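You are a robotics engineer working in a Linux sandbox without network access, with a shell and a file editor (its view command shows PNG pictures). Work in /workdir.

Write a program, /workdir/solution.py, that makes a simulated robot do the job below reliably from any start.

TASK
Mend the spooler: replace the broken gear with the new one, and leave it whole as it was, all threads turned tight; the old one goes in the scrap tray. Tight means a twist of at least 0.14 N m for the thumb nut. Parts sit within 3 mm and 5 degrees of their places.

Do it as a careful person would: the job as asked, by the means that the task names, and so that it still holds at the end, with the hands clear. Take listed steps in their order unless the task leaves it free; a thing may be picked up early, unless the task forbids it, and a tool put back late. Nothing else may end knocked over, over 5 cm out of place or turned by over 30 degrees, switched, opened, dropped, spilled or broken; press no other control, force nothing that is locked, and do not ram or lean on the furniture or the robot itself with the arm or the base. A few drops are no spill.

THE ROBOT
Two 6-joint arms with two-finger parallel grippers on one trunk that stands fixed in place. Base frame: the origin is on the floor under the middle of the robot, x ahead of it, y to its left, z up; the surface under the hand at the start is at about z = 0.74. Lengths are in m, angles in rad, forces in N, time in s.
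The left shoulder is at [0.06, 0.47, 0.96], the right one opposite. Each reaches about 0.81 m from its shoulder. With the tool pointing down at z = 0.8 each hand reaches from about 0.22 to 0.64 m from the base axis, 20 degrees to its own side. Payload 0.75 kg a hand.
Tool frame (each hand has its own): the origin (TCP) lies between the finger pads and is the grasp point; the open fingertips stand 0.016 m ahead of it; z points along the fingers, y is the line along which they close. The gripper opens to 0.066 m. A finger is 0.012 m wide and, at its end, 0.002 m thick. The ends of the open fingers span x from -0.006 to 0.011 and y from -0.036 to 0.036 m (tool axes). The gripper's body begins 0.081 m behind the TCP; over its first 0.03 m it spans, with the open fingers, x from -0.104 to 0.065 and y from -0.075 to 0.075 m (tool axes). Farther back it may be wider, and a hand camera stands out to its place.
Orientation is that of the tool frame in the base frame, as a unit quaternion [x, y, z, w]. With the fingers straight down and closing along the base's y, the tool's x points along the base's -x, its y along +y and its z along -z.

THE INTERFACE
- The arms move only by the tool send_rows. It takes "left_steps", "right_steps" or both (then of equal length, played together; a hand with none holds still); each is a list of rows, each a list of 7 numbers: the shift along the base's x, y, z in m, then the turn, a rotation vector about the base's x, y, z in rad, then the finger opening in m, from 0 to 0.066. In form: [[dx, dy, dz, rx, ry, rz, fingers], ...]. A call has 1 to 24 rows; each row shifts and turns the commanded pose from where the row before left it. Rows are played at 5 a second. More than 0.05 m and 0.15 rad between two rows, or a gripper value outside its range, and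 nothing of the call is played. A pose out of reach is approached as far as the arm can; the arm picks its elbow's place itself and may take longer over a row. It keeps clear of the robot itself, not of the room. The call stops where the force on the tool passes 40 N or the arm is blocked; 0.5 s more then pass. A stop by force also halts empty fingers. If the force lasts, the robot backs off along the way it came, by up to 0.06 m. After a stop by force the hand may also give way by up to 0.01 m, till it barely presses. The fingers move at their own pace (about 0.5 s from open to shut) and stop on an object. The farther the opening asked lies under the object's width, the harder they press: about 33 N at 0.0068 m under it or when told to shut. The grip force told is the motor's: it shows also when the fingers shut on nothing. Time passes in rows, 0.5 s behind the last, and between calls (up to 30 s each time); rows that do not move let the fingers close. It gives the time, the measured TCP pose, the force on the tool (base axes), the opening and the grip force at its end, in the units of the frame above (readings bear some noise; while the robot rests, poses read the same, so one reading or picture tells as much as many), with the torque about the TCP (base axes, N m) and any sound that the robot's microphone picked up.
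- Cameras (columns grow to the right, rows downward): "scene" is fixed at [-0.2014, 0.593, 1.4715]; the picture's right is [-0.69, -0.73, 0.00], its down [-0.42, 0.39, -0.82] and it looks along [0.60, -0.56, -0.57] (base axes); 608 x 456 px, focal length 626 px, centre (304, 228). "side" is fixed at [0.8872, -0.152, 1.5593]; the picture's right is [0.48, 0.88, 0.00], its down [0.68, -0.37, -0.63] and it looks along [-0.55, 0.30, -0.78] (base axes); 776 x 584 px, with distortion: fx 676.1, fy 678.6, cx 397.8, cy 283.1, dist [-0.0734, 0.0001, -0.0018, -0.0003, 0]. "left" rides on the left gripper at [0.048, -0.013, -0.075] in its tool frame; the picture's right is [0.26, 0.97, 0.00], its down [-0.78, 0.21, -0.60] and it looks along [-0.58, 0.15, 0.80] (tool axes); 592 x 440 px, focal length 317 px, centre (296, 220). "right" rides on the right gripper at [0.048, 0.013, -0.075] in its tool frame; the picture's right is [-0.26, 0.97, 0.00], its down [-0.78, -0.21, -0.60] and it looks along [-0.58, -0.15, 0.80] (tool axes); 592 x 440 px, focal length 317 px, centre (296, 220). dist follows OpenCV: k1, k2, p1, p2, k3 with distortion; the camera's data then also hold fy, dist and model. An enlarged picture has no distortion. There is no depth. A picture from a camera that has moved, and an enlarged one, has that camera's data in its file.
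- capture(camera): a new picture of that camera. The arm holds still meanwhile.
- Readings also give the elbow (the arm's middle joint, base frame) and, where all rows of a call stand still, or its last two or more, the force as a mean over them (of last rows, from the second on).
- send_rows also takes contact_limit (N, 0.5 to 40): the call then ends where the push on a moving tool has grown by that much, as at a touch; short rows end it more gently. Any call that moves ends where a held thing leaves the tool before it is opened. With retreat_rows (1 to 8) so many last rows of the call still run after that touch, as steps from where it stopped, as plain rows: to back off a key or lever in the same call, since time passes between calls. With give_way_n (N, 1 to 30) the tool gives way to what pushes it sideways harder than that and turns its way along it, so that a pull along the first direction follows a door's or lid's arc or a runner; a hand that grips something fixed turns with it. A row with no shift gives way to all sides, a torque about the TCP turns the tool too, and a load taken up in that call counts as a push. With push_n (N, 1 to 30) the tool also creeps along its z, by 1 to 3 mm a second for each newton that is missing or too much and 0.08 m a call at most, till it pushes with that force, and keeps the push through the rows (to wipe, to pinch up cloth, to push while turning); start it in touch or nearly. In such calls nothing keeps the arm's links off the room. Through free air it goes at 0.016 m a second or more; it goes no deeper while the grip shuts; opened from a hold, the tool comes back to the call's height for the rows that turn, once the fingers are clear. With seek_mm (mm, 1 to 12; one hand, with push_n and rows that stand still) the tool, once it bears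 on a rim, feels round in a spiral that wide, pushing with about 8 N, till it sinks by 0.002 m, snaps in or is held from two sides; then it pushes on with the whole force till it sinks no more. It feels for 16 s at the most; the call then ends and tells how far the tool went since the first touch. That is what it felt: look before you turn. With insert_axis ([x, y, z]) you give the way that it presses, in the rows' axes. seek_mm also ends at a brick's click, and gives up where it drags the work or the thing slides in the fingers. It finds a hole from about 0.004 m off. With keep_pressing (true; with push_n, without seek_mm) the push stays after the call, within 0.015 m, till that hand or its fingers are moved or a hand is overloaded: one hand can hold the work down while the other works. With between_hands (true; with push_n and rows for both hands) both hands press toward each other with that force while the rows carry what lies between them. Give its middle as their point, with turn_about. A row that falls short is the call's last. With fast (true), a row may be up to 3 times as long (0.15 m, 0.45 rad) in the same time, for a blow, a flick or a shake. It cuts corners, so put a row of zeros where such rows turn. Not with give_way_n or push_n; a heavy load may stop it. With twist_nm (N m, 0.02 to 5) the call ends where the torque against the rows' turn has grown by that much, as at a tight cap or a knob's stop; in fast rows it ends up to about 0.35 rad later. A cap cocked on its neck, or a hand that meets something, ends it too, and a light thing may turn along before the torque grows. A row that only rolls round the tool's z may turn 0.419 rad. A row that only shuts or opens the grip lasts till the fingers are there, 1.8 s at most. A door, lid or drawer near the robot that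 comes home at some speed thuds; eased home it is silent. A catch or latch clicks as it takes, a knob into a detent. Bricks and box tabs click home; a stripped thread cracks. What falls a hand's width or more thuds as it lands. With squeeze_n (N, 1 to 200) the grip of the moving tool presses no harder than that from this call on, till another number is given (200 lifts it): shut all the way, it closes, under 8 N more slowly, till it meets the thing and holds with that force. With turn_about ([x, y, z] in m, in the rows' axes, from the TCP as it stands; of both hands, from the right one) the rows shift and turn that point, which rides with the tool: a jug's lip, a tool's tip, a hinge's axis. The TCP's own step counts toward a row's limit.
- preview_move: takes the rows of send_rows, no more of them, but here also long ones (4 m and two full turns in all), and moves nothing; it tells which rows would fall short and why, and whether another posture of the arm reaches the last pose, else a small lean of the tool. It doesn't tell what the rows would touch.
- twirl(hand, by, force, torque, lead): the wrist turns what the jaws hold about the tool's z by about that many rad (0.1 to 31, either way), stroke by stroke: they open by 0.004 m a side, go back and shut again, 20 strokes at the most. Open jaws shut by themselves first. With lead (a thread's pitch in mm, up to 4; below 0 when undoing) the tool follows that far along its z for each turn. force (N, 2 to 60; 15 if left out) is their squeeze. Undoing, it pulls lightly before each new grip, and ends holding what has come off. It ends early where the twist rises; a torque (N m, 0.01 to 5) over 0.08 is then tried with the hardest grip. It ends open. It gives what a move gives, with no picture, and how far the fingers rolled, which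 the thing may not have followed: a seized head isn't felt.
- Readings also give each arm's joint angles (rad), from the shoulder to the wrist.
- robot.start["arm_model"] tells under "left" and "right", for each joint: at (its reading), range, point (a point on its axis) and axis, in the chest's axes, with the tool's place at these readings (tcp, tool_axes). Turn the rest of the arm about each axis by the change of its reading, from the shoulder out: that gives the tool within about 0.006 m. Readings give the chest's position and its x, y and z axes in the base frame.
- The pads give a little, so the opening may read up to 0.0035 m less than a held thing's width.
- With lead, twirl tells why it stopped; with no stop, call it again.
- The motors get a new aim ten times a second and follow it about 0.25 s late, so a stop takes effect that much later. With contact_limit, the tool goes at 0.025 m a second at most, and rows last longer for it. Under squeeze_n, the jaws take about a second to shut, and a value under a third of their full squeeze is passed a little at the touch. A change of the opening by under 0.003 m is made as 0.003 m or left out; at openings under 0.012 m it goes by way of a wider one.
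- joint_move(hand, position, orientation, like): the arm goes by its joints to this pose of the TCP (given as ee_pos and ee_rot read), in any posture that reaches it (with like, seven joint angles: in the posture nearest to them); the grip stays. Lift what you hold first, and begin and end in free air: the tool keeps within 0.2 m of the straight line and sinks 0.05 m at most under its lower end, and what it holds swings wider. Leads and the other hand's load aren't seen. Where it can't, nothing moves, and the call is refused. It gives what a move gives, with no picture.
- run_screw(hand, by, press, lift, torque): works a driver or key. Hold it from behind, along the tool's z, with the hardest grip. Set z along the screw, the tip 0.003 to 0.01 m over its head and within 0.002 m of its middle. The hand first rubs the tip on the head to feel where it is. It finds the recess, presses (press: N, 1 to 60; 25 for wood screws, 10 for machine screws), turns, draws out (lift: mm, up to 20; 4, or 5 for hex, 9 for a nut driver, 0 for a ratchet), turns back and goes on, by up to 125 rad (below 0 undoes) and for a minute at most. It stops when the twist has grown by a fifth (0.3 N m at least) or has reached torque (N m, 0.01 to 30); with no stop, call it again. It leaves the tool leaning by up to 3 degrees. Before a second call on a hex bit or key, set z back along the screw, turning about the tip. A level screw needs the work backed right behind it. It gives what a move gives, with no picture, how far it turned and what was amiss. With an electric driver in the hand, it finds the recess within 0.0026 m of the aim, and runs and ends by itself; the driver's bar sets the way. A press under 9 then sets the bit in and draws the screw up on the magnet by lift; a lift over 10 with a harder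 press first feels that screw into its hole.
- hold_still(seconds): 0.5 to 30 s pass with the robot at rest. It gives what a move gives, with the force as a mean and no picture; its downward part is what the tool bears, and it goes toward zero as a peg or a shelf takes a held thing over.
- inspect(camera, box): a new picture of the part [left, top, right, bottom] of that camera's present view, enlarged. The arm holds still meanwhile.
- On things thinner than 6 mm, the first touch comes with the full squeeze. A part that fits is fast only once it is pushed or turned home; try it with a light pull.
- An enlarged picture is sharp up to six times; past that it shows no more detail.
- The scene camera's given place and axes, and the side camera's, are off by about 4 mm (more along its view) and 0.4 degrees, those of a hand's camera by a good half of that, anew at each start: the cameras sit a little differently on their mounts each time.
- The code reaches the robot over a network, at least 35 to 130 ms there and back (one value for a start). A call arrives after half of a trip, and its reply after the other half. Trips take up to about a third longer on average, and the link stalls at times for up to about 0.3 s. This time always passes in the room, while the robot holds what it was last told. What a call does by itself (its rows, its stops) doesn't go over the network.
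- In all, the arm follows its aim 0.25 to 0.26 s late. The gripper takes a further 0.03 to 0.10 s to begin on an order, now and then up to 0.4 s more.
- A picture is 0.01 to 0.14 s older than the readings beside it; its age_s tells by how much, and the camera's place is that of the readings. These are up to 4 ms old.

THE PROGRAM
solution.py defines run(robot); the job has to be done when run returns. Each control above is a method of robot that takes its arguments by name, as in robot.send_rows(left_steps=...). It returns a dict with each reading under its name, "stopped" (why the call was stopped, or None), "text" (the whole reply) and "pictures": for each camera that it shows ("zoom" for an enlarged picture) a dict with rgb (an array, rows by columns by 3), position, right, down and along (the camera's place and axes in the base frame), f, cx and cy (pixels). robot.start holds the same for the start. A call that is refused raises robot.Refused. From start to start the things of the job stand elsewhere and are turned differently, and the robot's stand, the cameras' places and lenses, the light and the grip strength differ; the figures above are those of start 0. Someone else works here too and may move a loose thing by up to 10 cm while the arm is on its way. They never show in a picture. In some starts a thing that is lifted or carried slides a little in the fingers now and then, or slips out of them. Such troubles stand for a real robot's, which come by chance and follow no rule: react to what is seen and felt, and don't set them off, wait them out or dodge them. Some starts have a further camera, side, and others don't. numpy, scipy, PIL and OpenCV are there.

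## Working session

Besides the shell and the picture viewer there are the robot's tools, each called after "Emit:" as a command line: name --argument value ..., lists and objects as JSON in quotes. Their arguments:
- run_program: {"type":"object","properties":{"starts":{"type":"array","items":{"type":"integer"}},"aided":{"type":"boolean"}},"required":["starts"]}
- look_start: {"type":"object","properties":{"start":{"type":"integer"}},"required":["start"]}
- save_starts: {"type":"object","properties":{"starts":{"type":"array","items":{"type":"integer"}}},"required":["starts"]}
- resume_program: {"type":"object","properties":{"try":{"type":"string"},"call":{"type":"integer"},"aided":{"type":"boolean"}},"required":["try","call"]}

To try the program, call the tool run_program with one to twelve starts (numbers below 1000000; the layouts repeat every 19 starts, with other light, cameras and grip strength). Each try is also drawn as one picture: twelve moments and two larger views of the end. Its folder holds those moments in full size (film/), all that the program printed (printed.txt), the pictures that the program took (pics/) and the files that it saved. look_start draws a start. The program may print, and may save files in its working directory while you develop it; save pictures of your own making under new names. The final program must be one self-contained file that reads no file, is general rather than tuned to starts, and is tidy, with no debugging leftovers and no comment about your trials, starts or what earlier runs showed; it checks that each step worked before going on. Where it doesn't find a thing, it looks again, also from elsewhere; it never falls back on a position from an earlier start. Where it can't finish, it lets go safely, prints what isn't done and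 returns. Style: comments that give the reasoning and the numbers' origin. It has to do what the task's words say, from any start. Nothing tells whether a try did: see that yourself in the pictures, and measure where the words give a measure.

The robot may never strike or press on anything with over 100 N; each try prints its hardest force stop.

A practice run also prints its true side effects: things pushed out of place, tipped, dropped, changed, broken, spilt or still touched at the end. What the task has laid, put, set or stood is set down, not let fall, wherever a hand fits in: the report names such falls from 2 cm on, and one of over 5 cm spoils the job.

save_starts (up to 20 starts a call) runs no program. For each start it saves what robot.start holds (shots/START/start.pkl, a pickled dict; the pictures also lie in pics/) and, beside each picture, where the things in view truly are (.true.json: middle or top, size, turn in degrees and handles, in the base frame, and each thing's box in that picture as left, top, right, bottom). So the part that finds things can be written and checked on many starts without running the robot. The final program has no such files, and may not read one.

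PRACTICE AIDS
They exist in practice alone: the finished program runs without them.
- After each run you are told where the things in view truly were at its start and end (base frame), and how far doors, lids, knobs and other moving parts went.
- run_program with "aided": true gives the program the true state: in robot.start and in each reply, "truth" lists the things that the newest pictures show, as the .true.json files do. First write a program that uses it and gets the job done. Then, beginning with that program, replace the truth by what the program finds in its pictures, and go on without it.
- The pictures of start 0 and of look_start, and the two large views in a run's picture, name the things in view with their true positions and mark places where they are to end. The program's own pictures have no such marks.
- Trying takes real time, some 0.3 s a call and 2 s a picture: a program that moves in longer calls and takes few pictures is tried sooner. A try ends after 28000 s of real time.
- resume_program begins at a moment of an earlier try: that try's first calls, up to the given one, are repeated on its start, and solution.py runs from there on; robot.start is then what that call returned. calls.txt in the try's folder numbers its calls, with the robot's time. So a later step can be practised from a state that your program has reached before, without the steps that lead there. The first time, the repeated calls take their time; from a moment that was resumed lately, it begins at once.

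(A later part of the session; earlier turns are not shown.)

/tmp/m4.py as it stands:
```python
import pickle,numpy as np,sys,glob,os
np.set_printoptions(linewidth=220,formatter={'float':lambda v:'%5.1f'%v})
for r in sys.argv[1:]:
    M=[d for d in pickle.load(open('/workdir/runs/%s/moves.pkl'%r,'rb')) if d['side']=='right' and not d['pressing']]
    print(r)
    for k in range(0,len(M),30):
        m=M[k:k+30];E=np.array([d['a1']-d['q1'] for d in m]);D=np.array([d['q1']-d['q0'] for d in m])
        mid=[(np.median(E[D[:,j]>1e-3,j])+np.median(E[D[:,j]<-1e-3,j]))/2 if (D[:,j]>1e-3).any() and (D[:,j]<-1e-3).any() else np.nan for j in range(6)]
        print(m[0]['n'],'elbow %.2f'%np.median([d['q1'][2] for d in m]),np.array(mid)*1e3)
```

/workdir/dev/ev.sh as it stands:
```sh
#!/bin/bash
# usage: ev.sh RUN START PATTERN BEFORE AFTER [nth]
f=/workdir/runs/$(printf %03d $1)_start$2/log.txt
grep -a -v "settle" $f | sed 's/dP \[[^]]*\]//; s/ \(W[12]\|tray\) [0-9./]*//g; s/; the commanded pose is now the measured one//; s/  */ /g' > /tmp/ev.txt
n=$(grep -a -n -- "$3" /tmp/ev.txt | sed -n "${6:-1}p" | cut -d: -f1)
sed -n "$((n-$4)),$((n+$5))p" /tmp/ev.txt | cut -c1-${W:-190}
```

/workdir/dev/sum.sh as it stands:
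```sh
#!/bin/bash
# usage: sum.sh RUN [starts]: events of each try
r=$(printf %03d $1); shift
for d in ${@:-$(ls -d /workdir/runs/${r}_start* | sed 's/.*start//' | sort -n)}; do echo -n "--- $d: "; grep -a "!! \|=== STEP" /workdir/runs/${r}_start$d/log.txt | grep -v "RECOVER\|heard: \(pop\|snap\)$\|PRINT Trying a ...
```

Emit:
run_program --starts '[67,72,74,79,85,86,91,93,98,104,105,80]' --aided true

```text
start 67: the program ran to its end; ended at 587 s after 498 calls; force stops 0; side effects: none; picture: runs/060_start67/film.png
truly, at the start (base frame, m): crank gear middle [0.47, 0.022, 0.773], turned -90.0 degrees; spindle gear middle [0.47, -0.074, 0.773], turned -90.0 degrees; new gear middle [0.359, -0.131, 0.746], turned -136.0 degrees; gear cover middle [0.47, -0.018, 0.773], turned -90.0 degrees; thumb nut middle [0.47, -0.036, 0.782], turned -90.0 degrees; spooler crank middle [0.47, 0.045, 0.805], turned -90.0 degrees; winding cone middle [0.47, -0.074, 0.826], turned -90.0 degrees; broken gear middle [0.47, -0.036, 0.762], turned -82.0 degrees; scrap tray top [0.467, 0.183, 0.744], turned -118.0 degrees; scrap tray middle [0.467, 0.183, 0.755], turned -118.0 degrees; leaflet middle [0.668, -0.026, 0.873], turned -90.0 degrees
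truly, at the end (base frame, m): crank gear middle [0.47, 0.022, 0.773], turned -92.0 degrees; spindle gear middle [0.47, -0.074, 0.773], turned -91.0 degrees; new gear middle [0.47, -0.036, 0.762], turned -131.0 degrees; gear cover middle [0.544, -0.03, 0.743], turned -96.0 degrees; thumb nut middle [0.494, -0.223, 0.746], turned 177.0 degrees; spooler crank middle [0.32, -0.257, 0.762], turned -88.0 degrees; winding cone middle [0.429, -0.288, 0.788], turned -90.0 degrees; broken gear middle [0.467, 0.182, 0.75], turned -35.0 degrees; scrap tray top [0.467, 0.183, 0.744], turned -118.0 degrees; scrap tray middle [0.467, 0.183, 0.755], turned -118.0 degrees
Trying again: the fingers did not come to rest at the thumb nut
Trying again: the right arm stopped: stopped in row 4 (right hand): the held thing left the tool; the commanded pose is now the measured one
FAILED Unfinished('no grip reaches the cover')
calls 498 sim 587 real 412 cpu 47

start 72: the program ran to its end; ended at 898 s after 857 calls; force stops 0; side effects: none; picture: runs/060_start72/film.png
truly, at the start (base frame, m): crank gear middle [0.47, 0.172, 0.773], turned -90.0 degrees; spindle gear middle [0.47, 0.076, 0.773], turned -90.0 degrees; new gear middle [0.304, -0.025, 0.746], turned -24.0 degrees; gear cover middle [0.47, 0.132, 0.773], turned -90.0 degrees; thumb nut middle [0.47, 0.114, 0.782], turned -90.0 degrees; spooler crank middle [0.47, 0.195, 0.805], turned -90.0 degrees; winding cone middle [0.47, 0.076, 0.826], turned -90.0 degrees; broken gear middle [0.47, 0.114, 0.762], turned -82.0 degrees; scrap tray top [0.417, 0.425, 0.744], turned -102.0 degrees; scrap tray middle [0.417, 0.425, 0.755], turned -102.0 degrees; leaflet middle [0.671, 0.249, 0.873], turned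 -93.0 degrees
truly, at the end (base frame, m): crank gear middle [0.47, 0.172, 0.773], turned -90.0 degrees; spindle gear middle [0.47, 0.076, 0.773], turned -89.0 degrees; new gear middle [0.47, 0.114, 0.762], turned -65.0 degrees; gear cover middle [0.47, 0.132, 0.773], turned -90.0 degrees; thumb nut middle [0.47, 0.114, 0.782], turned -30.0 degrees; spooler crank middle [0.47, 0.195, 0.805], turned -91.0 degrees; winding cone middle [0.47, 0.076, 0.826], turned -89.0 degrees; broken gear middle [0.419, 0.425, 0.75], turned -4.0 degrees; scrap tray top [0.417, 0.425, 0.744], turned -102.0 degrees; scrap tray middle [0.417, 0.425, 0.755], turned -102.0 degrees
The thumb nut is tight: it took a twist of 0.29 N m.
DONE
calls 857 sim 898 real 663 cpu 64

start 74: the program ran to its end; ended at 955 s after 874 calls; force stops 0; side effects: none; picture: runs/060_start74/film.png
truly, at the start (base frame, m): crank gear middle [0.37, 0.172, 0.773], turned -90.0 degrees; spindle gear middle [0.37, 0.076, 0.773], turned -90.0 degrees; new gear middle [0.305, 0.01, 0.746], turned -148.0 degrees; gear cover middle [0.37, 0.132, 0.773], turned -90.0 degrees; thumb nut middle [0.37, 0.114, 0.782], turned -90.0 degrees; spooler crank middle [0.37, 0.195, 0.805], turned -90.0 degrees; winding cone middle [0.37, 0.076, 0.826], turned -90.0 degrees; broken gear middle [0.37, 0.114, 0.762], turned -82.0 degrees; scrap tray top [0.304, 0.416, 0.744], turned -93.0 degrees; scrap tray middle [0.304, 0.416, 0.755], turned -93.0 degrees; leaflet middle [0.56, 0.179, 0.873], turned -102.0 degrees
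truly, at the end (base frame, m): crank gear middle [0.37, 0.172, 0.773], turned -90.0 degrees; spindle gear middle [0.37, 0.076, 0.773], turned -90.0 degrees; new gear middle [0.37, 0.114, 0.762], turned -114.0 degrees; gear cover middle [0.37, 0.132, 0.773], turned -90.0 degrees; thumb nut middle [0.37, 0.114, 0.782], turned -85.0 degrees; spooler crank middle [0.37, 0.195, 0.805], turned -91.0 degrees; winding cone middle [0.37, 0.076, 0.826], turned -91.0 degrees; broken gear middle [0.306, 0.415, 0.75], turned 5.0 degrees; scrap tray top [0.304, 0.416, 0.744], turned -93.0 degrees; scrap tray middle [0.304, 0.416, 0.755], turned -93.0 degrees
The thumb nut is tight: it took a twist of 0.28 N m.
Trying again: the crank is not where it was
DONE
calls 874 sim 955 real 730 cpu 83

start 79: the program ran to its end; ended at 1087 s after 988 calls; force stops 0; side effects: none; picture: runs/060_start79/film.png
truly, at the start (base frame, m): crank gear middle [0.52, -0.028, 0.773], turned -90.0 degrees; spindle gear middle [0.52, -0.124, 0.773], turned -90.0 degrees; new gear middle [0.393, -0.105, 0.746], turned 82.0 degrees; gear cover middle [0.52, -0.068, 0.773], turned -90.0 degrees; thumb nut middle [0.52, -0.086, 0.782], turned -90.0 degrees; spooler crank middle [0.52, -0.005, 0.805], turned -90.0 degrees; winding cone middle [0.52, -0.124, 0.826], turned -90.0 degrees; broken gear middle [0.52, -0.086, 0.762], turned -82.0 degrees; scrap tray top [0.398, 0.185, 0.744], turned -80.0 degrees; scrap tray middle [0.398, 0.185, 0.755], turned -80.0 degrees; leaflet middle [0.74, 0.027, 0.873], turned -85.0 degrees
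truly, at the end (base frame, m): crank gear middle [0.52, -0.028, 0.773], turned -91.0 degrees; spindle gear middle [0.52, -0.124, 0.773], turned -89.0 degrees; new gear middle [0.52, -0.086, 0.762], turned 82.0 degrees; gear cover middle [0.52, -0.068, 0.773], turned -90.0 degrees; thumb nut middle [0.52, -0.086, 0.782], turned -71.0 degrees; spooler crank middle [0.52, -0.005, 0.805], turned -90.0 degrees; winding cone middle [0.52, -0.124, 0.826], turned -91.0 degrees; broken gear middle [0.4, 0.185, 0.75], turned -42.0 degrees; scrap tray top [0.398, 0.185, 0.744], turned -80.0 degrees; scrap tray middle [0.398, 0.185, 0.755], turned -80.0 degrees
The thumb nut is tight: it took a twist of 0.27 N m.
DONE
calls 988 sim 1087 real 813 cpu 83

start 85: the program ran to its end; ended at 1129 s after 1049 calls; force stops 0; side effects: none; picture: runs/060_start85/film.png
truly, at the start (base frame, m): crank gear middle [0.52, -0.028, 0.773], turned -90.0 degrees; spindle gear middle [0.52, -0.124, 0.773], turned -90.0 degrees; new gear middle [0.44, -0.296, 0.746], turned -16.0 degrees; gear cover middle [0.52, -0.068, 0.773], turned -90.0 degrees; thumb nut middle [0.52, -0.086, 0.782], turned -90.0 degrees; spooler crank middle [0.52, -0.005, 0.805], turned -90.0 degrees; winding cone middle [0.52, -0.124, 0.826], turned -90.0 degrees; broken gear middle [0.52, -0.086, 0.762], turned -82.0 degrees; scrap tray top [0.455, 0.178, 0.744], turned -124.0 degrees; scrap tray middle [0.455, 0.178, 0.755], turned -124.0 degrees
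truly, at the end (base frame, m): crank gear middle [0.52, -0.028, 0.773], turned -89.0 degrees; spindle gear middle [0.52, -0.124, 0.773], turned -89.0 degrees; new gear middle [0.52, -0.086, 0.762], turned -164.0 degrees; gear cover middle [0.519, -0.068, 0.773], turned -90.0 degrees; thumb nut middle [0.52, -0.086, 0.782], turned -51.0 degrees; spooler crank middle [0.52, -0.005, 0.805], turned -90.0 degrees; winding cone middle [0.52, -0.124, 0.826], turned -90.0 degrees; broken gear middle [0.456, 0.178, 0.75], turned -55.0 degrees; scrap tray top [0.454, 0.179, 0.744], turned -123.0 degrees; scrap tray middle [0.454, 0.179, 0.755], turned -123.0 degrees
Trying again: the fingers missed the thumb nut
Trying again: the fingers did not come to rest at the thumb nut
Trying again: the fingers did not come to rest at the thumb nut
Trying again: the fingers did not come to rest at the thumb nut
The thumb nut is tight: it took a twist of 0.26 N m.
DONE
calls 1049 sim 1129 real 827 cpu 79

start 86: the program ran to its end; ended at 1133 s after 1062 calls; force stops 0; side effects: none; picture: runs/060_start86/film.png
truly, at the start (base frame, m): crank gear middle [0.47, 0.022, 0.773], turned -90.0 degrees; spindle gear middle [0.47, -0.074, 0.773], turned -90.0 degrees; new gear middle [0.359, -0.131, 0.746], turned -136.0 degrees; gear cover middle [0.47, -0.018, 0.773], turned -90.0 degrees; thumb nut middle [0.47, -0.036, 0.782], turned -90.0 degrees; spooler crank middle [0.47, 0.045, 0.805], turned -90.0 degrees; winding cone middle [0.47, -0.074, 0.826], turned -90.0 degrees; broken gear middle [0.47, -0.036, 0.762], turned -82.0 degrees; scrap tray top [0.467, 0.183, 0.744], turned -118.0 degrees; scrap tray middle [0.467, 0.183, 0.755], turned -118.0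 degrees; leaflet middle [0.668, -0.026, 0.873], turned -90.0 degrees
truly, at the end (base frame, m): crank gear middle [0.47, 0.022, 0.773], turned -89.0 degrees; spindle gear middle [0.47, -0.074, 0.773], turned -92.0 degrees; new gear middle [0.47, -0.036, 0.762], turned -131.0 degrees; gear cover middle [0.47, -0.018, 0.773], turned -90.0 degrees; thumb nut middle [0.47, -0.036, 0.782], turned 14.0 degrees; spooler crank middle [0.47, 0.045, 0.805], turned -89.0 degrees; winding cone middle [0.47, -0.074, 0.826], turned -91.0 degrees; broken gear middle [0.467, 0.181, 0.75], turned -19.0 degrees; scrap tray top [0.466, 0.181, 0.744], turned -117.0 degrees; scrap tray middle [0.466, 0.181, 0.755], turned -117.0 degrees
Trying again: the fingers did not come to rest at the thumb nut
The thumb nut is tight: it took a twist of 0.25 N m.
DONE
calls 1062 sim 1133 real 854 cpu 84

start 91: the program ran to its end; ended at 1159 s after 1020 calls; force stops 0; side effects: none; picture: runs/060_start91/film.png
truly, at the start (base frame, m): crank gear middle [0.47, 0.172, 0.773], turned -90.0 degrees; spindle gear middle [0.47, 0.076, 0.773], turned -90.0 degrees; new gear middle [0.304, -0.025, 0.746], turned -24.0 degrees; gear cover middle [0.47, 0.132, 0.773], turned -90.0 degrees; thumb nut middle [0.47, 0.114, 0.782], turned -90.0 degrees; spooler crank middle [0.47, 0.195, 0.805], turned -90.0 degrees; winding cone middle [0.47, 0.076, 0.826], turned -90.0 degrees; broken gear middle [0.47, 0.114, 0.762], turned -82.0 degrees; scrap tray top [0.417, 0.425, 0.744], turned -102.0 degrees; scrap tray middle [0.417, 0.425, 0.755], turned -102.0 degrees; leaflet middle [0.671, 0.249, 0.873], turned -93.0 degrees
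truly, at the end (base frame, m): crank gear middle [0.47, 0.172, 0.773], turned -90.0 degrees; spindle gear middle [0.47, 0.076, 0.773], turned -90.0 degrees; new gear middle [0.47, 0.114, 0.762], turned -65.0 degrees; gear cover middle [0.47, 0.132, 0.773], turned -90.0 degrees; thumb nut middle [0.47, 0.114, 0.782], turned -28.0 degrees; spooler crank middle [0.47, 0.195, 0.805], turned -90.0 degrees; winding cone middle [0.47, 0.076, 0.826], turned -90.0 degrees; broken gear middle [0.418, 0.424, 0.75], turned -4.0 degrees; scrap tray top [0.417, 0.425, 0.744], turned -102.0 degrees; scrap tray middle [0.417, 0.425, 0.755], turned -102.0 degrees
Trying again: the thumb nut did not go onto its stud
The thumb nut is tight: it took a twist of 0.26 N m.
Trying again: the crank is not where it was
DONE
calls 1020 sim 1159 real 880 cpu 118

start 93: the program ran to its end; ended at 1611 s after 1240 calls; force stops 0; side effects: none; picture: runs/060_start93/film.png
truly, at the start (base frame, m): crank gear middle [0.37, 0.172, 0.773], turned -90.0 degrees; spindle gear middle [0.37, 0.076, 0.773], turned -90.0 degrees; new gear middle [0.305, 0.01, 0.746], turned -148.0 degrees; gear cover middle [0.37, 0.132, 0.773], turned -90.0 degrees; thumb nut middle [0.37, 0.114, 0.782], turned -90.0 degrees; spooler crank middle [0.37, 0.195, 0.805], turned -90.0 degrees; winding cone middle [0.37, 0.076, 0.826], turned -90.0 degrees; broken gear middle [0.37, 0.114, 0.762], turned -82.0 degrees; scrap tray top [0.304, 0.416, 0.744], turned -93.0 degrees; leaflet middle [0.56, 0.179, 0.873], turned -102.0 degrees; scrap tray middle [0.304, 0.416, 0.755], turned -93.0 degrees
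truly, at the end (base frame, m): crank gear middle [0.37, 0.172, 0.773], turned -90.0 degrees; spindle gear middle [0.37, 0.076, 0.773], turned -90.0 degrees; new gear middle [0.37, 0.114, 0.762], turned -131.0 degrees; gear cover middle [0.37, 0.132, 0.773], turned -90.0 degrees; thumb nut middle [0.37, 0.114, 0.782], turned -84.0 degrees; spooler crank middle [0.37, 0.195, 0.805], turned -90.0 degrees; winding cone middle [0.37, 0.076, 0.826], turned -90.0 degrees; broken gear middle [0.304, 0.416, 0.75], turned 5.0 degrees; scrap tray top [0.305, 0.416, 0.744], turned -93.0 degrees; scrap tray middle [0.305, 0.416, 0.755], turned -93.0 degrees
Trying again: the broken gear is not where it was
Trying again: the broken gear is not where it was
Trying again: the broken gear is not where it was
Trying again: the broken gear is not where it was
Trying again: the broken gear is not where it was
Trying again: the broken gear is not where it was
Trying again: the broken gear is not where it was
Trying again: the broken gear is not where it was
Trying again: the broken gear is not where it was
Trying again: the broken gear is not where it was
Trying again: the broken gear is not where it was
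Trying again: the broken gear is not where it was
Trying again: the broken gear is not where it was
Trying again: the broken gear is not where it was
The thumb nut is tight: it took a twist of 0.28 N m.
DONE
calls 1240 sim 1611 real 1132 cpu 183

start 98: the program ran to its end; ended at 1010 s after 951 calls; force stops 0; side effects: none; picture: runs/060_start98/film.png
truly, at the start (base frame, m): crank gear middle [0.52, -0.028, 0.773], turned -90.0 degrees; spindle gear middle [0.52, -0.124, 0.773], turned -90.0 degrees; new gear middle [0.393, -0.105, 0.746], turned 82.0 degrees; gear cover middle [0.52, -0.068, 0.773], turned -90.0 degrees; thumb nut middle [0.52, -0.086, 0.782], turned -90.0 degrees; spooler crank middle [0.52, -0.005, 0.805], turned -90.0 degrees; winding cone middle [0.52, -0.124, 0.826], turned -90.0 degrees; broken gear middle [0.52, -0.086, 0.762], turned -82.0 degrees; scrap tray top [0.398, 0.185, 0.744], turned -80.0 degrees; scrap tray middle [0.398, 0.185, 0.755], turned -80.0 degrees
truly, at the end (base frame, m): crank gear middle [0.52, -0.028, 0.773], turned -90.0 degrees; spindle gear middle [0.52, -0.124, 0.773], turned -90.0 degrees; new gear middle [0.52, -0.086, 0.762], turned 82.0 degrees; gear cover middle [0.52, -0.068, 0.773], turned -90.0 degrees; thumb nut middle [0.52, -0.086, 0.782], turned -58.0 degrees; spooler crank middle [0.52, -0.005, 0.805], turned -90.0 degrees; winding cone middle [0.52, -0.124, 0.826], turned -90.0 degrees; broken gear middle [0.399, 0.185, 0.75], turned -12.0 degrees; scrap tray top [0.398, 0.185, 0.744], turned -80.0 degrees; scrap tray middle [0.398, 0.185, 0.755], turned -80.0 degrees
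Trying again: the fingers did not come to rest at the thumb nut
Trying again: the fingers did not come to rest at the thumb nut
The thumb nut is tight: it took a twist of 0.29 N m.
DONE
calls 951 sim 1010 real 765 cpu 69

start 104: the program ran to its end; ended at 1018 s after 972 calls; force stops 0; side effects: none; picture: runs/060_start104/film.png
truly, at the start (base frame, m): crank gear middle [0.52, -0.028, 0.773], turned -90.0 degrees; spindle gear middle [0.52, -0.124, 0.773], turned -90.0 degrees; new gear middle [0.44, -0.296, 0.746], turned -16.0 degrees; gear cover middle [0.52, -0.068, 0.773], turned -90.0 degrees; thumb nut middle [0.52, -0.086, 0.782], turned -90.0 degrees; spooler crank middle [0.52, -0.005, 0.805], turned -90.0 degrees; winding cone middle [0.52, -0.124, 0.826], turned -90.0 degrees; broken gear middle [0.52, -0.086, 0.762], turned -82.0 degrees; scrap tray top [0.455, 0.178, 0.744], turned -124.0 degrees; scrap tray middle [0.455, 0.178, 0.755], turned -124.0 degrees; leaflet middle [0.7, -0.052, 0.873], turned -85.0 degrees
truly, at the end (base frame, m): crank gear middle [0.52, -0.028, 0.773], turned -89.0 degrees; spindle gear middle [0.52, -0.124, 0.773], turned -89.0 degrees; new gear middle [0.52, -0.086, 0.762], turned -164.0 degrees; gear cover middle [0.52, -0.068, 0.773], turned -90.0 degrees; thumb nut middle [0.52, -0.086, 0.782], turned -52.0 degrees; spooler crank middle [0.52, -0.005, 0.805], turned -90.0 degrees; winding cone middle [0.52, -0.124, 0.826], turned -90.0 degrees; broken gear middle [0.458, 0.177, 0.75], turned -55.0 degrees; scrap tray top [0.455, 0.178, 0.744], turned -124.0 degrees; scrap tray middle [0.455, 0.178, 0.755], turned -124.0 degrees
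Trying again: the fingers met something on the way to the broken gear
The thumb nut is tight: it took a twist of 0.25 N m.
DONE
calls 972 sim 1018 real 770 cpu 73

start 105: the program ran to its end; ended at 1128 s after 974 calls; force stops 0; side effects: none; picture: runs/060_start105/film.png
truly, at the start (base frame, m): crank gear middle [0.47, 0.022, 0.773], turned -90.0 degrees; spindle gear middle [0.47, -0.074, 0.773], turned -90.0 degrees; new gear middle [0.359, -0.131, 0.746], turned -136.0 degrees; gear cover middle [0.47, -0.018, 0.773], turned -90.0 degrees; thumb nut middle [0.47, -0.036, 0.782], turned -90.0 degrees; spooler crank middle [0.47, 0.045, 0.805], turned -90.0 degrees; winding cone middle [0.47, -0.074, 0.826], turned -90.0 degrees; broken gear middle [0.47, -0.036, 0.762], turned -82.0 degrees; scrap tray top [0.467, 0.183, 0.744], turned -118.0 degrees; scrap tray middle [0.467, 0.183, 0.755], turned -118.0 degrees; leaflet middle [0.668, -0.026, 0.873], turned -90.0 degrees
truly, at the end (base frame, m): crank gear middle [0.47, 0.022, 0.773], turned -92.0 degrees; spindle gear middle [0.47, -0.074, 0.773], turned -90.0 degrees; new gear middle [0.47, -0.036, 0.762], turned -131.0 degrees; gear cover middle [0.47, -0.018, 0.773], turned -90.0 degrees; thumb nut middle [0.47, -0.036, 0.782], turned 83.0 degrees; spooler crank middle [0.471, 0.045, 0.805], turned -91.0 degrees; winding cone middle [0.47, -0.074, 0.826], turned -89.0 degrees; broken gear middle [0.468, 0.182, 0.75], turned -20.0 degrees; scrap tray top [0.467, 0.183, 0.744], turned -118.0 degrees; scrap tray middle [0.467, 0.183, 0.755], turned -118.0 degrees
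Trying again: the cover is not where it was
The thumb nut is tight: it took a twist of 0.27 N m.
DONE
calls 974 sim 1128 real 814 cpu 74

start 80: the program ran to its end; ended at 1043 s after 961 calls; force stops 0; side effects: none; picture: runs/060_start80/film.png
truly, at the start (base frame, m): crank gear middle [0.42, 0.022, 0.773], turned -90.0 degrees; spindle gear middle [0.42, -0.074, 0.773], turned -90.0 degrees; new gear middle [0.415, -0.209, 0.746], turned -175.0 degrees; gear cover middle [0.42, -0.018, 0.773], turned -90.0 degrees; thumb nut middle [0.42, -0.036, 0.782], turned -90.0 degrees; spooler crank middle [0.42, 0.045, 0.805], turned -90.0 degrees; winding cone middle [0.42, -0.074, 0.826], turned -90.0 degrees; broken gear middle [0.42, -0.036, 0.762], turned -82.0 degrees; scrap tray top [0.462, 0.225, 0.744], turned -114.0 degrees; leaflet middle [0.652, -0.013, 0.873], turned -89.0 degrees; scrap tray middle [0.462, 0.225, 0.755], turned -114.0 degrees
truly, at the end (base frame, m): crank gear middle [0.42, 0.022, 0.773], turned -90.0 degrees; spindle gear middle [0.42, -0.074, 0.773], turned -89.0 degrees; new gear middle [0.42, -0.036, 0.762], turned -147.0 degrees; gear cover middle [0.42, -0.018, 0.773], turned -90.0 degrees; thumb nut middle [0.42, -0.036, 0.782], turned -26.0 degrees; spooler crank middle [0.42, 0.045, 0.805], turned -90.0 degrees; winding cone middle [0.42, -0.074, 0.826], turned -90.0 degrees; broken gear middle [0.462, 0.225, 0.75], turned 149.0 degrees; scrap tray top [0.462, 0.225, 0.744], turned -114.0 degrees; scrap tray middle [0.462, 0.225, 0.755], turned -114.0 degrees
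Trying again: the thumb nut is not where it was
The thumb nut is tight: it took a twist of 0.29 N m.
DONE
calls 961 sim 1043 real 779 cpu 82
```

```bash
cd /workdir && W=700 dev/sum.sh 60; grep -ah "^\[[0-9]*\] mount" runs/060_start*/log.txt | cut -c1-60 | paste - -; dev/py dev/pecks.py 060; dev/py /tmp/m4.py 060_start86
```

```text
--- 67: [51] S0;[122] S1;[163] S2;[251] the fingers did not come to rest at the thumb nut;[354] S3;[378] (right hand): the held thing left the tool;[396] found cover ('[552 -28 742] tilt 0', True) [0.544, -0.03, 0.743] y-96.0 t0 7s;[396] S4;[439] S5;[496] S6;[496] FAILED Unfinished('no grip reaches the cover');[498] calls 498 sim 587 real 412 cpu 47;

--- 72: [56] S0;[126] S1;[156] S2;[339] S3;[373] S4;[409] S5;[472] S6;[526] S7;[565] nut on stud: height 5.7 [0.2 0.1];[760] The thumb nut is tight: it took a twist of 0.29 N m.;[760] S8;[803] S9;[857] DONE;[857] calls 857 sim 898 real 663 cpu 64;

--- 74: [63] S0;[136] S1;[172] S2;[328] S3;[363] S4;[399] S5;[459] S6;[505] S7;[563] nut on stud: height 5.9 [0.1 0.2];[740] The thumb nut is tight: it took a twist of 0.28 N m.;[740] S8;[743] the crank is not where it was;[762] found crank ('[421 346 762] tilt 18', True) [0.416, 0.343, 0.762] y-95.0 t19 13s;[825] S9;[874] DONE;[874] calls 874 sim 955 real 730 cpu 83;

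--- 79: [56] S0;[152] S1;[192] S2;[358] S3;[396] S4;[511] S5;[567] S6;[618] S7;[667] found nut ('[ 405 -207  744] tilt 0', True) [0.407, -0.201, 0.746] y163.0 t0 7s;[707] nut on stud: height 6.2 [0.1 0.1];[892] The thumb nut is tight: it took a twist of 0.27 N m.;[892] S8;[939] S9;[988] DONE;[988] calls 988 sim 1087 real 813 cpu 83;

--- 80: [55] S0;[124] S1;[158] S2;[328] S3;[362] S4;[414] S5;[478] S6;[538] S7;[542] TRUTH moved thumb nut [0.325, -0.176, 0.746] -> [0.39, -0.21, 0.746] yaw -169.0 tilt 0;[544] the thumb nut is not where it was;[562] found nut ('[ 387 -209  744] tilt 0', True) [0.39, -0.21, 0.746] y-169.0 t0 6s;[614] found nut ('[ 325 -175  744] tilt 0', True) [0.327, -0.177, 0.746] y-157.0 t0 6s;[665] nut on stud: height 5.8 [-0.1 -0.1];[860] The thumb nut is tight: it took a twist of 0.29 N m.;[860] S8;[909] S9;[961] DONE;[961] calls 961 sim 1043 real 779 cpu 82;

--- 85: [52] S0;[121] S1;[164] S2;[229] the fingers missed the thumb nut;[248] found nut ('[516 -82 782] tilt 6', False) [0.52, -0.086, 0.784] y143.0 t0 7s;[325] the fingers did not come to rest at the thumb nut;[347] the fingers did not come to rest at the thumb nut;[407] TRUTH moved thumb nut [0.522, -0.084, 0.796] -> [0.524, -0.083, 0.806] yaw 123.0 tilt 2;[429] S3;[466] S4;[556] S5;[617] S6;[665] S7;[712] nut on stud: height 5.8 [-0.2  0. ];[889] the fingers did not come to rest at the thumb nut;[917] nut on stud: height 0.2 [0. 0.];[939] The thumb nut is tight: it took a twist of 0.26 N m.;[939] S8;[991] S9;[1049] DONE;[1049] calls 1049 sim 1129 real 827 cpu 79;

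--- 86: [52] S0;[124] S1;[167] S2;[331] the fingers did not come to rest at the thumb nut;[389] S3;[427] S4;[471] S5;[528] S6;[577] S7;[635] found nut ('[ 373 -223  745] tilt 0', True) [0.366, -0.223, 0.746] y-168.0 t0 5s;[684] found nut ('[ 373 -222  745] tilt 0', True) [0.366, -0.223, 0.746] y-161.0 t0 5s;[726] nut on stud: height 6.1 [0.  0.1];[934] The thumb nut is tight: it took a twist of 0.25 N m.;[934] S8;[982] S9;[1062] DONE;[1062] calls 1062 sim 1133 real 854 cpu 84;

--- 91: [56] S0;[127] S1;[160] S2;[341] S3;[375] S4;[390] found tray ('[414 428 754] tilt 0', True) [0.417, 0.425, 0.755] y-102.0 t0 2s;[430] S5;[480] S6;[521] S7;[535] found tray ('[414 428 753] tilt 0', True) [0.417, 0.425, 0.755] y-102.0 t0 1s;[577] the thumb nut did not go onto its stud;[613] found nut ('[309 192 745] tilt 0', True) [0.309, 0.19, 0.746] y-174.0 t0 7s;[626] found crank ('[326 126 760] tilt 18', True) [0.328, 0.124, 0.762] y-89.0 t19 15s;[709] nut on stud: height 5.3 [-0.   0.3];[908] The thumb nut is tight: it took a twist of 0.26 N m.;[908] S8;[912] the crank is not where it was;[929] found crank ('[326 126 760] tilt 18', True) [0.328, 0.124, 0.762] y-89.0 t19 16s;[973] S9;[1020

--- 93: [62] S0;[134] S1;[169] S2;[335] S3;[376] S4;[414] the broken gear is not where it was;[433] found old ('[421 481 747] tilt 0', True) [0.419, 0.477, 0.746] y-128.0 t0 5s;[438] the broken gear is not where it was;[456] found old ('[422 481 746] tilt 0', True) [0.419, 0.477, 0.746] y-128.0 t0 5s;[461] the broken gear is not where it was;[479] found old ('[422 481 746] tilt 0', True) [0.419, 0.477, 0.746] y-128.0 t0 5s;[484] the broken gear is not where it was;[503] found old ('[422 481 746] tilt 0', True) [0.419, 0.477, 0.746] y-128.0 t0 5s;[508] the broken gear is not where it was;[526] found old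 ('[422 481 746] tilt 0', True) [0.419, 0.477, 0.746] y-128.0 t0 5s;[531] the broken gear is not wh

--- 98: [55] S0;[129] S1;[161] S2;[222] the fingers did not come to rest at the thumb nut;[361] S3;[396] S4;[474] S5;[544] S6;[588] S7;[633] nut on stud: height 5.9 [-0.2  0.1];[659] the fingers did not come to rest at the thumb nut;[676] nut on stud: height 5.4 [-0. -0.];[845] The thumb nut is tight: it took a twist of 0.29 N m.;[845] S8;[896] S9;[951] DONE;[951] calls 951 sim 1010 real 765 cpu 69;

--- 104: [58] S0;[138] S1;[170] S2;[349] S3;[383] S4;[395] the fingers met something on the way to the broken gear;[473] S5;[526] S6;[580] S7;[626] nut on stud: height 6.0 [-0.  0.];[830] The thumb nut is tight: it took a twist of 0.25 N m.;[830] S8;[879] S9;[972] DONE;[972] calls 972 sim 1018 real 770 cpu 73;

--- 105: [53] S0;[123] S1;[157] S2;[354] S3;[391] S4;[433] S5;[494] S6;[499] TRUTH moved gear cover [0.303, -0.285, 0.743] -> [0.335, -0.217, 0.743] yaw -90.0 tilt 0;[500] TRUTH moved gear cover [0.335, -0.217, 0.743] -> [0.338, -0.209, 0.743] yaw -89.0 tilt 0;[500] the cover is not where it was;[501] TRUTH moved gear cover [0.338, -0.209, 0.743] -> [0.342, -0.202, 0.743] yaw -89.0 tilt 0;[518] found cover ('[ 349 -202  741] tilt 0', True) [0.342, -0.202, 0.743] y-89.0 t0 6s;[579] S7;[638] nut on stud: height 6.8 [-0.5  0.1];[871] The thumb nut is tight: it took a twist of 0.27 N m.;[871] S8;[925] S9;[974] DONE;[974] calls 974 sim 1128 real 814 cpu 74;

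[17] mount left True [-0.4 -0.7 -3.7  0.   0.1  0. ]	[30] mount right True [-6.  -0.1  6.4  0.2  0.1  0.1]
[16] mount left True [ 1.7 -1.2 -3.5 -0.1 -0.1  0. ]	[30] mount right True [-2.3  2.2  0.3  0.2  0.   0.1]
[16] mount left True [-0.2  1.4 -2.5  0.   0.1 -0. ]	[29] mount right True [-3.   1.7  3.6  0.1  0.2  0.1]
[18] mount left True [ 0.5 -2.8 -6.6 -0.  -0.2 -0.1]	[31] mount right True [-2.4  2.   4.1  0.2  0.  -0.1]
[17] mount left True [ 1.6 -0.8 -1.5 -0.   0.  -0.1]	[30] mount right True [ 0.2 -0.  -0.1  0.2  0.1  0.1]
[17] mount left True [ 0.3 -2.   0.8  0.  -0.2 -0.4]	[30] mount right True [-0.7  1.   6.2  0.2 -0.  -0.1]
[18] mount left True [-2.6 -1.8  3.7 -0.1  0.1 -0.3]	[32] mount right True [ 2.4  0.  -4.5 -0.1 -0.   0.1]
[17] mount left True [-0.4  2.4  0.9 -0.2 -0.1  0. ]	[30] mount right True [-2.  -1.   1.8  0.2 -0.1 -0. ]
[18] mount left True [-0.4 -0.9 -1.  -0.3 -0.2 -0. ]	[31] mount right True [-0.8 -2.6  1.9  0.2 -0.3  0.1]
[17] mount left True [ 1.8 -1.   0.8 -0.  -0.2 -0. ]	[30] mount right True [-0.  -0.9 -0.3  0.1 -0.3  0.3]
[16] mount left True [-2.2  2.1  3.7 -0.4 -0.3 -0. ]	[28] mount right True [-0.3  1.   2.2  0.  -0.2  0.1]
[17] mount left True [-0.   1.7 -1.3 -0.3 -0.1  0.1]	[30] mount right True [ 0.8 -0.9 -0.3 -0.  -0.   0.1]
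nut 0 0.53 2 pecks [1, 3] xy 1.0
nut 0.53 0.565 3 pecks [1, 1, 4] xy 1.1
nut 0.565 0.585 1 pecks [1] xy 0.6
nut 0.585 0.597 1 pecks [1] xy 1.3
nut 0.597 1 5 pecks [1, 1, 1, 1, 2] xy 1.1
new 0 0.53 2 pecks [1, 1] xy 0.4
new 0.53 0.565 3 pecks [1, 1, 1] xy 0.5
new 0.565 0.585 4 pecks [1, 1, 1, 1] xy 0.3
new 0.585 0.597 3 pecks [1, 1, 1] xy 0.4
cover 0 0.53 3 pecks [1, 1, 1] xy 0.5
cover 0.53 0.565 1 pecks [1] xy 0.7
cover 0.565 0.585 4 pecks [1, 1, 1, 1] xy 0.7
cover 0.585 0.597 3 pecks [1, 1, 2] xy 0.6
crank 0 0.53 3 pecks [1, 1, 3] xy 0.8
crank 0.53 0.565 2 pecks [1, 1] xy 0.7
crank 0.565 0.585 3 pecks [1, 1, 1] xy 0.9
crank 0.585 0.597 3 pecks [1, 1, 1] xy 0.8
cone 0 0.53 2 pecks [1, 1] xy 1.6
cone 0.53 0.565 6 pecks [1, 1, 1, 1, 1, 4] xy 2.3
cone 0.565 0.585 3 pecks [1, 1, 3] xy 1.7
0 0.53 2 grips 33 retries [0, 0]
0.53 0.565 2 grips 33 retries [0, 0]
0.565 0.585 1 grips 17 retries [0]
0.597 1 7 grips 109 retries [0, 0, 0, 1, 1, 2, 4]
060_start86
4 elbow 1.62 [ -0.2 -12.0  -7.7   0.4  -1.1   0.1]
89 elbow 0.92 [  1.1 -21.7  -7.8  -0.7  -1.3   3.3]
132 elbow 0.83 [ -0.0 -24.6  -5.4  -0.6  -1.3   1.5]
173 elbow 0.51 [  0.7 -25.0  -7.6   1.9  -0.5   1.3]
225 elbow 0.51 [  0.3 -25.9  -1.2   0.7  -4.2  -0.6]
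291 elbow 0.51 [ -0.3 -32.4  -5.7  -0.7  -2.2   0.1]
343 elbow 0.52 [  1.3 -24.0  -2.9   0.4  -3.6   1.1]
387 elbow 1.04 [ -0.0 -19.8  -4.6   1.8  -1.4  -2.2]
475 elbow 0.92 [ -0.1 -20.3  -4.1   2.2  -4.3  -0.4]
517 elbow 0.90 [ -0.1 -15.7  -6.3   3.1  -1.6  -1.6]
563 elbow 1.36 [  0.9 -24.2  -3.4   0.1  -4.3   1.7]
609 elbow 1.91 [ -0.3 -15.3  -4.9  -0.8  -2.8   0.6]
659 elbow 1.91 [ -0.2 -16.3  -5.4   0.6  -0.4   2.0]
710 elbow 0.52 [ -0.0 -20.3  -7.9   2.9   2.9   0.7]
777 elbow 0.51 [ -0.8 -23.5 -12.2   3.4   3.5   1.2]
861 elbow 0.53 [ -0.1 -23.5  -3.6   0.9  -3.2  -1.2]
956 elbow 0.74 [ -1.4 -17.6  -6.3   1.1  -4.9  -0.5]
1002 elbow 0.85 [ -1.2 -25.0  -0.2  -0.3  -4.0  -0.3]
1038 elbow 0.88 [  nan -11.0   0.6   0.0  -5.1   1.9]
```

```bash
cd /workdir && W=200 dev/ev.sh 60 93 "not where it was" 12 22; echo; W=200 dev/ev.sh 60 91 "did not go onto" 12 12
```

```text
[391] grip w 41.6 force 33.0 {}
[394] look l old OK 1.5s plate 0.69/473 new 0.78/75 cover 0.40/46 old 0.46/544 | d [-0.1 0. -0.7 -0.4 -0.3 -0.6] inhand [ 2.6 -0. 9.3]
[394] plan old NONE 0.0s
[394] plan old left [417 477 757] hd -135 lean 0 s0.365 c9 0.1s
[397] travel l [417 477 777] hd -135 lean 0 calls 3 miss [-0.1 0.5 -0.7 -0.1 0.1 -0.1]
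[399] look l old OK 1.1s plate 0.10/5 nut 0.49/29 cone 0.89/108 old 0.50/596 | d [ 0.1 0.1 0.1 -0.4 0.1 -0.1] inhand [2.7 0. 9.3]
[406] advance left 5.9 xy [-0.7 -0. ] z/F 13.0/1 10.8/1 8.7/1 6.1/2 6.0/10 5.9/18
[410] look l old OK 0.6s plate 0.14/13 old 0.44/266 nut 0.54/40 cone 0.87/109 | d [ 0.1 -0.6 0.2 -0.3 0.2 -0.8]
[410] plan old left [417 476 759] hd -135 lean 6 s0.349 c17 -> [310 415 763] hd -4 lean 6 s0.283 c9 0.3s
[412] travel l [412 471 828] hd -135 lean 6 calls 2 miss [-0.4 0.4 -1.3 0.2 -0.1 -0.1]
[413] look l old NOT SEEN 0.7s plate 0.34/73 old 0.28/137 cover 0.49/24 nut 0.60/47 crank 0.50/63 cone 0.73/106 | d [ 0.4 0.9 0. 0. -0.1 0.1]
[414] look l old NOT SEEN 0.6s plate 0.38/79 old 0.27/132 cover 0.54/26 nut 0.62/48 crank 0.51/67 cone 0.74/107 | d [ 0.5 1.2 0. 0.1 -0. 0.1]
[414] !! PRINT Trying again: the broken gear is not where it was
[414] !! RECOVER
[419] travel l [340 477 980] hd 1 lean 10 calls 2 miss [-0.3 0.6 -4.2 0.1 0.4 0.5]
[420] look l plate NOT SEEN 0.1s crank 0.65/156 cone 0.78/125
[422] travel l [382 409 980] hd 61 lean 10 calls 2 miss [-0.3 0.4 -3.1 0.4 0.5 -0.1]
[423] look l plate NOT SEEN 0.1s cone 0.76/111
[426] travel l [378 548 980] hd -59 lean 10 calls 3 miss [-0.3 -0.1 -3.3 -0.1 0.4 0.2]
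[427] look l plate NOT SEEN 0.1s nut 0.78/27 crank 0.61/93 cone 0.82/132
[429] travel l [382 479 864] hd 2 lean 10 calls 2 miss [ 0.3 0.4 2.9 -0. -0.4 -0.3]
[430] look l plate NOT SEEN 0.1s crank 0.50/153 cone 0.69/144
[432] travel l [403 446 864] hd 62 lean 10 calls 2 miss [ 0.7 0.2 4. -0.1 -0.4 0.2]
[433] look l plate NOT SEEN 0.0s cone 0.66/105
[433] judged old 10 278 0.53 [421 480 747] tilt 0 L | 270 0.57 [421 480 749] tilt 1 F | 7 0.27 [490 474 750] tilt 5 F TRUE [0.419, 0.477, 0.746] y-128.0 t0
[433] judged old 11 384 0.61 [421 481 747] tilt 0 L | 328 0.56 [421 481 747] tilt 0 L | 0 0.00 [375 116 762] tilt 0 F TRUE [0.419, 0.477, 0.746] y-128.0 t0
[433] !! found old ('[421 481 747] tilt 0', True) [0.419, 0.477, 0.746] y-128.0 t0 5s
[433] plan old left [418 478 759] hd -135 lean 6 s0.350 c17 -> [312 417 762] hd -2 lean 6 s0.284 c9 0.3s
[436] travel l [413 473 828] hd -135 lean 6 calls 3 miss [0.3 0.6 0.8 0.2 0.1 0.2]
[437] look l old NOT SEEN 0.8s plate 0.36/75 old 0.27/132 cover 0.47/22 nut 0.64/49 crank 0.56/51 cone 0.72/104 | d [ 0.1 -0.8 0. 0. -0. 0. ]
[438] look l old NOT SEEN 0.6s plate 0.37/76 old 0.27/135 cover 0.49/23 nut 0.62/48 crank 0.54/49 cone 0.71/102 | d [ 0.2 -0.6 0. 0. -0. 0.1]
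[438] !! PRINT Trying again: the broken gear is not where it was
[438] !! RECOVER
[443] travel l [341 478 980] hd 2 lean 10 calls 2 miss [-0.5 1. -3.9 -0.1 0.3 0.2]
[444] look l plate NOT SEEN 0.1s crank 0.65/153 cone 0.78/122

[539] look l nut OK 0.2s plate 0.55/284 new 0.40/150 cover 0.57/92 nut 0.64/92 | d [-0.5 -0.6 -0. -0. -0. 0.6]
[542] look l nut OK 0.1s plate 0.48/133 new 0.24/14 nut 0.60/324 | d [-0. -0.2 0. 0. 0.2 -1.4]
[548] advance left -0.8 xy [-1.3 -0. ] z/F 18.1/1 13.8/1 9.1/0 5.0/1 2.1/1 0.5/1 -0.8/1
[552] grip w 20.3 force 33.1 {}
[555] look l nut OK 0.6s plate 0.49/145 new 0.25/13 nut 0.62/358 | d [ 0.1 0. -0.3 0.6 -0.2 -0.4] inhand [ 3.1 0.1 10.2]
[555] plan nut left [471 116 792] hd -60 lean 1 s0.544 c13 0.0s
[558] travel l [471 116 811] hd 107 lean 1 calls 3 miss [ 1.2 -1.1 0.8 -0.5 -0.4 0. ]
[560] look l nut OK 1.7s plate 0.67/527 new 0.36/268 cover 0.58/170 crank 0.54/73 cone 0.75/51 nut 0.46/264 | d [-0.2 0.1 0.2 -0.2 -0.6 0.1] inhand [ 3. 0.1 10.5]
[563] look l nut OK 1.7s plate 0.72/479 new 0.38/231 cover 0.58/146 crank 0.53/57 cone 0.72/45 nut 0.44/256 | d [ 0. 0.1 -0.1 -0.1 -0. 0.1] inhand [ 3.1 0.1 10.4]
[573] advance left 7.6 xy [-1.1 1.7] z/F 13.5/-0 11.4/-0 9.1/2 9.0/4 7.8/8 7.6/9 7.6/11
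[575] press F 2.4 -> -0.1/4 -0.4/11 snapped False
[577] look l nut OK 1.9s plate 0.74/448 new 0.37/208 cover 0.61/140 crank 0.61/57 cone 0.63/41 nut 0.31/208 | d [ -1.4 0.1 -1. -0.3 -10.6 -0.4] inhand [ 3.1 -0. 9.9]
[577] !! PRINT Trying again: the thumb nut did not go onto its stud
[577] !! RECOVER
[580] plan nut left [472 120 791] hd 60 lean 11 s0.540 c15 0.0s
[580] plan nut left [309 189 755] hd -60 lean 11 s0.421 c15 0.0s
[582] travel l [309 189 775] hd -60 lean 11 calls 2 miss [ 0.7 -0.3 1. 0.2 -0.1 0.2]
[584] look l nut OK 0.7s plate 0.47/39 crank 0.15/38 cone 0.83/123 nut 0.45/243 | d [-0.1 0. 0.2 -0.3 0.3 0. ] inhand [ 3. -0. 10.]
[593] advance left 4.9 xy [-0.1 0.5] z/F 12.8/0 11.1/1 8.6/1 6.6/1 5.2/1 4.9/8 4.9/12
[597] look l nut OK 0.1s plate 0.53/133 nut 0.56/93 cone 0.77/121 | d [ 0.2 -0. -0. -0. 0. -3.2]
[599] travel l [255 252 978] hd -48 lean 10 calls 2 miss [-0.1 -0.6 -2.8 0.3 0.2 -0.1]
[600] look l plate OK 0.1s plate 0.50/237 new 0.24/46 cover 0.49/86 cone 0.87/164
[602] travel l [229 176 978] hd 12 lean 10 calls 2 miss [ 0.4 -0.2 -2.5 0.1 -0. 0. ]
[603] look l plate OK 0.1s plate 0.64/153 new 0.27/21 cover 0.58/60 cone 0.76/122
[606] travel l [333 268 978] hd -108 lean 10 calls 3 miss [ 1.1 -0.8 -2.4 0.1 0.2 -0.2]
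```

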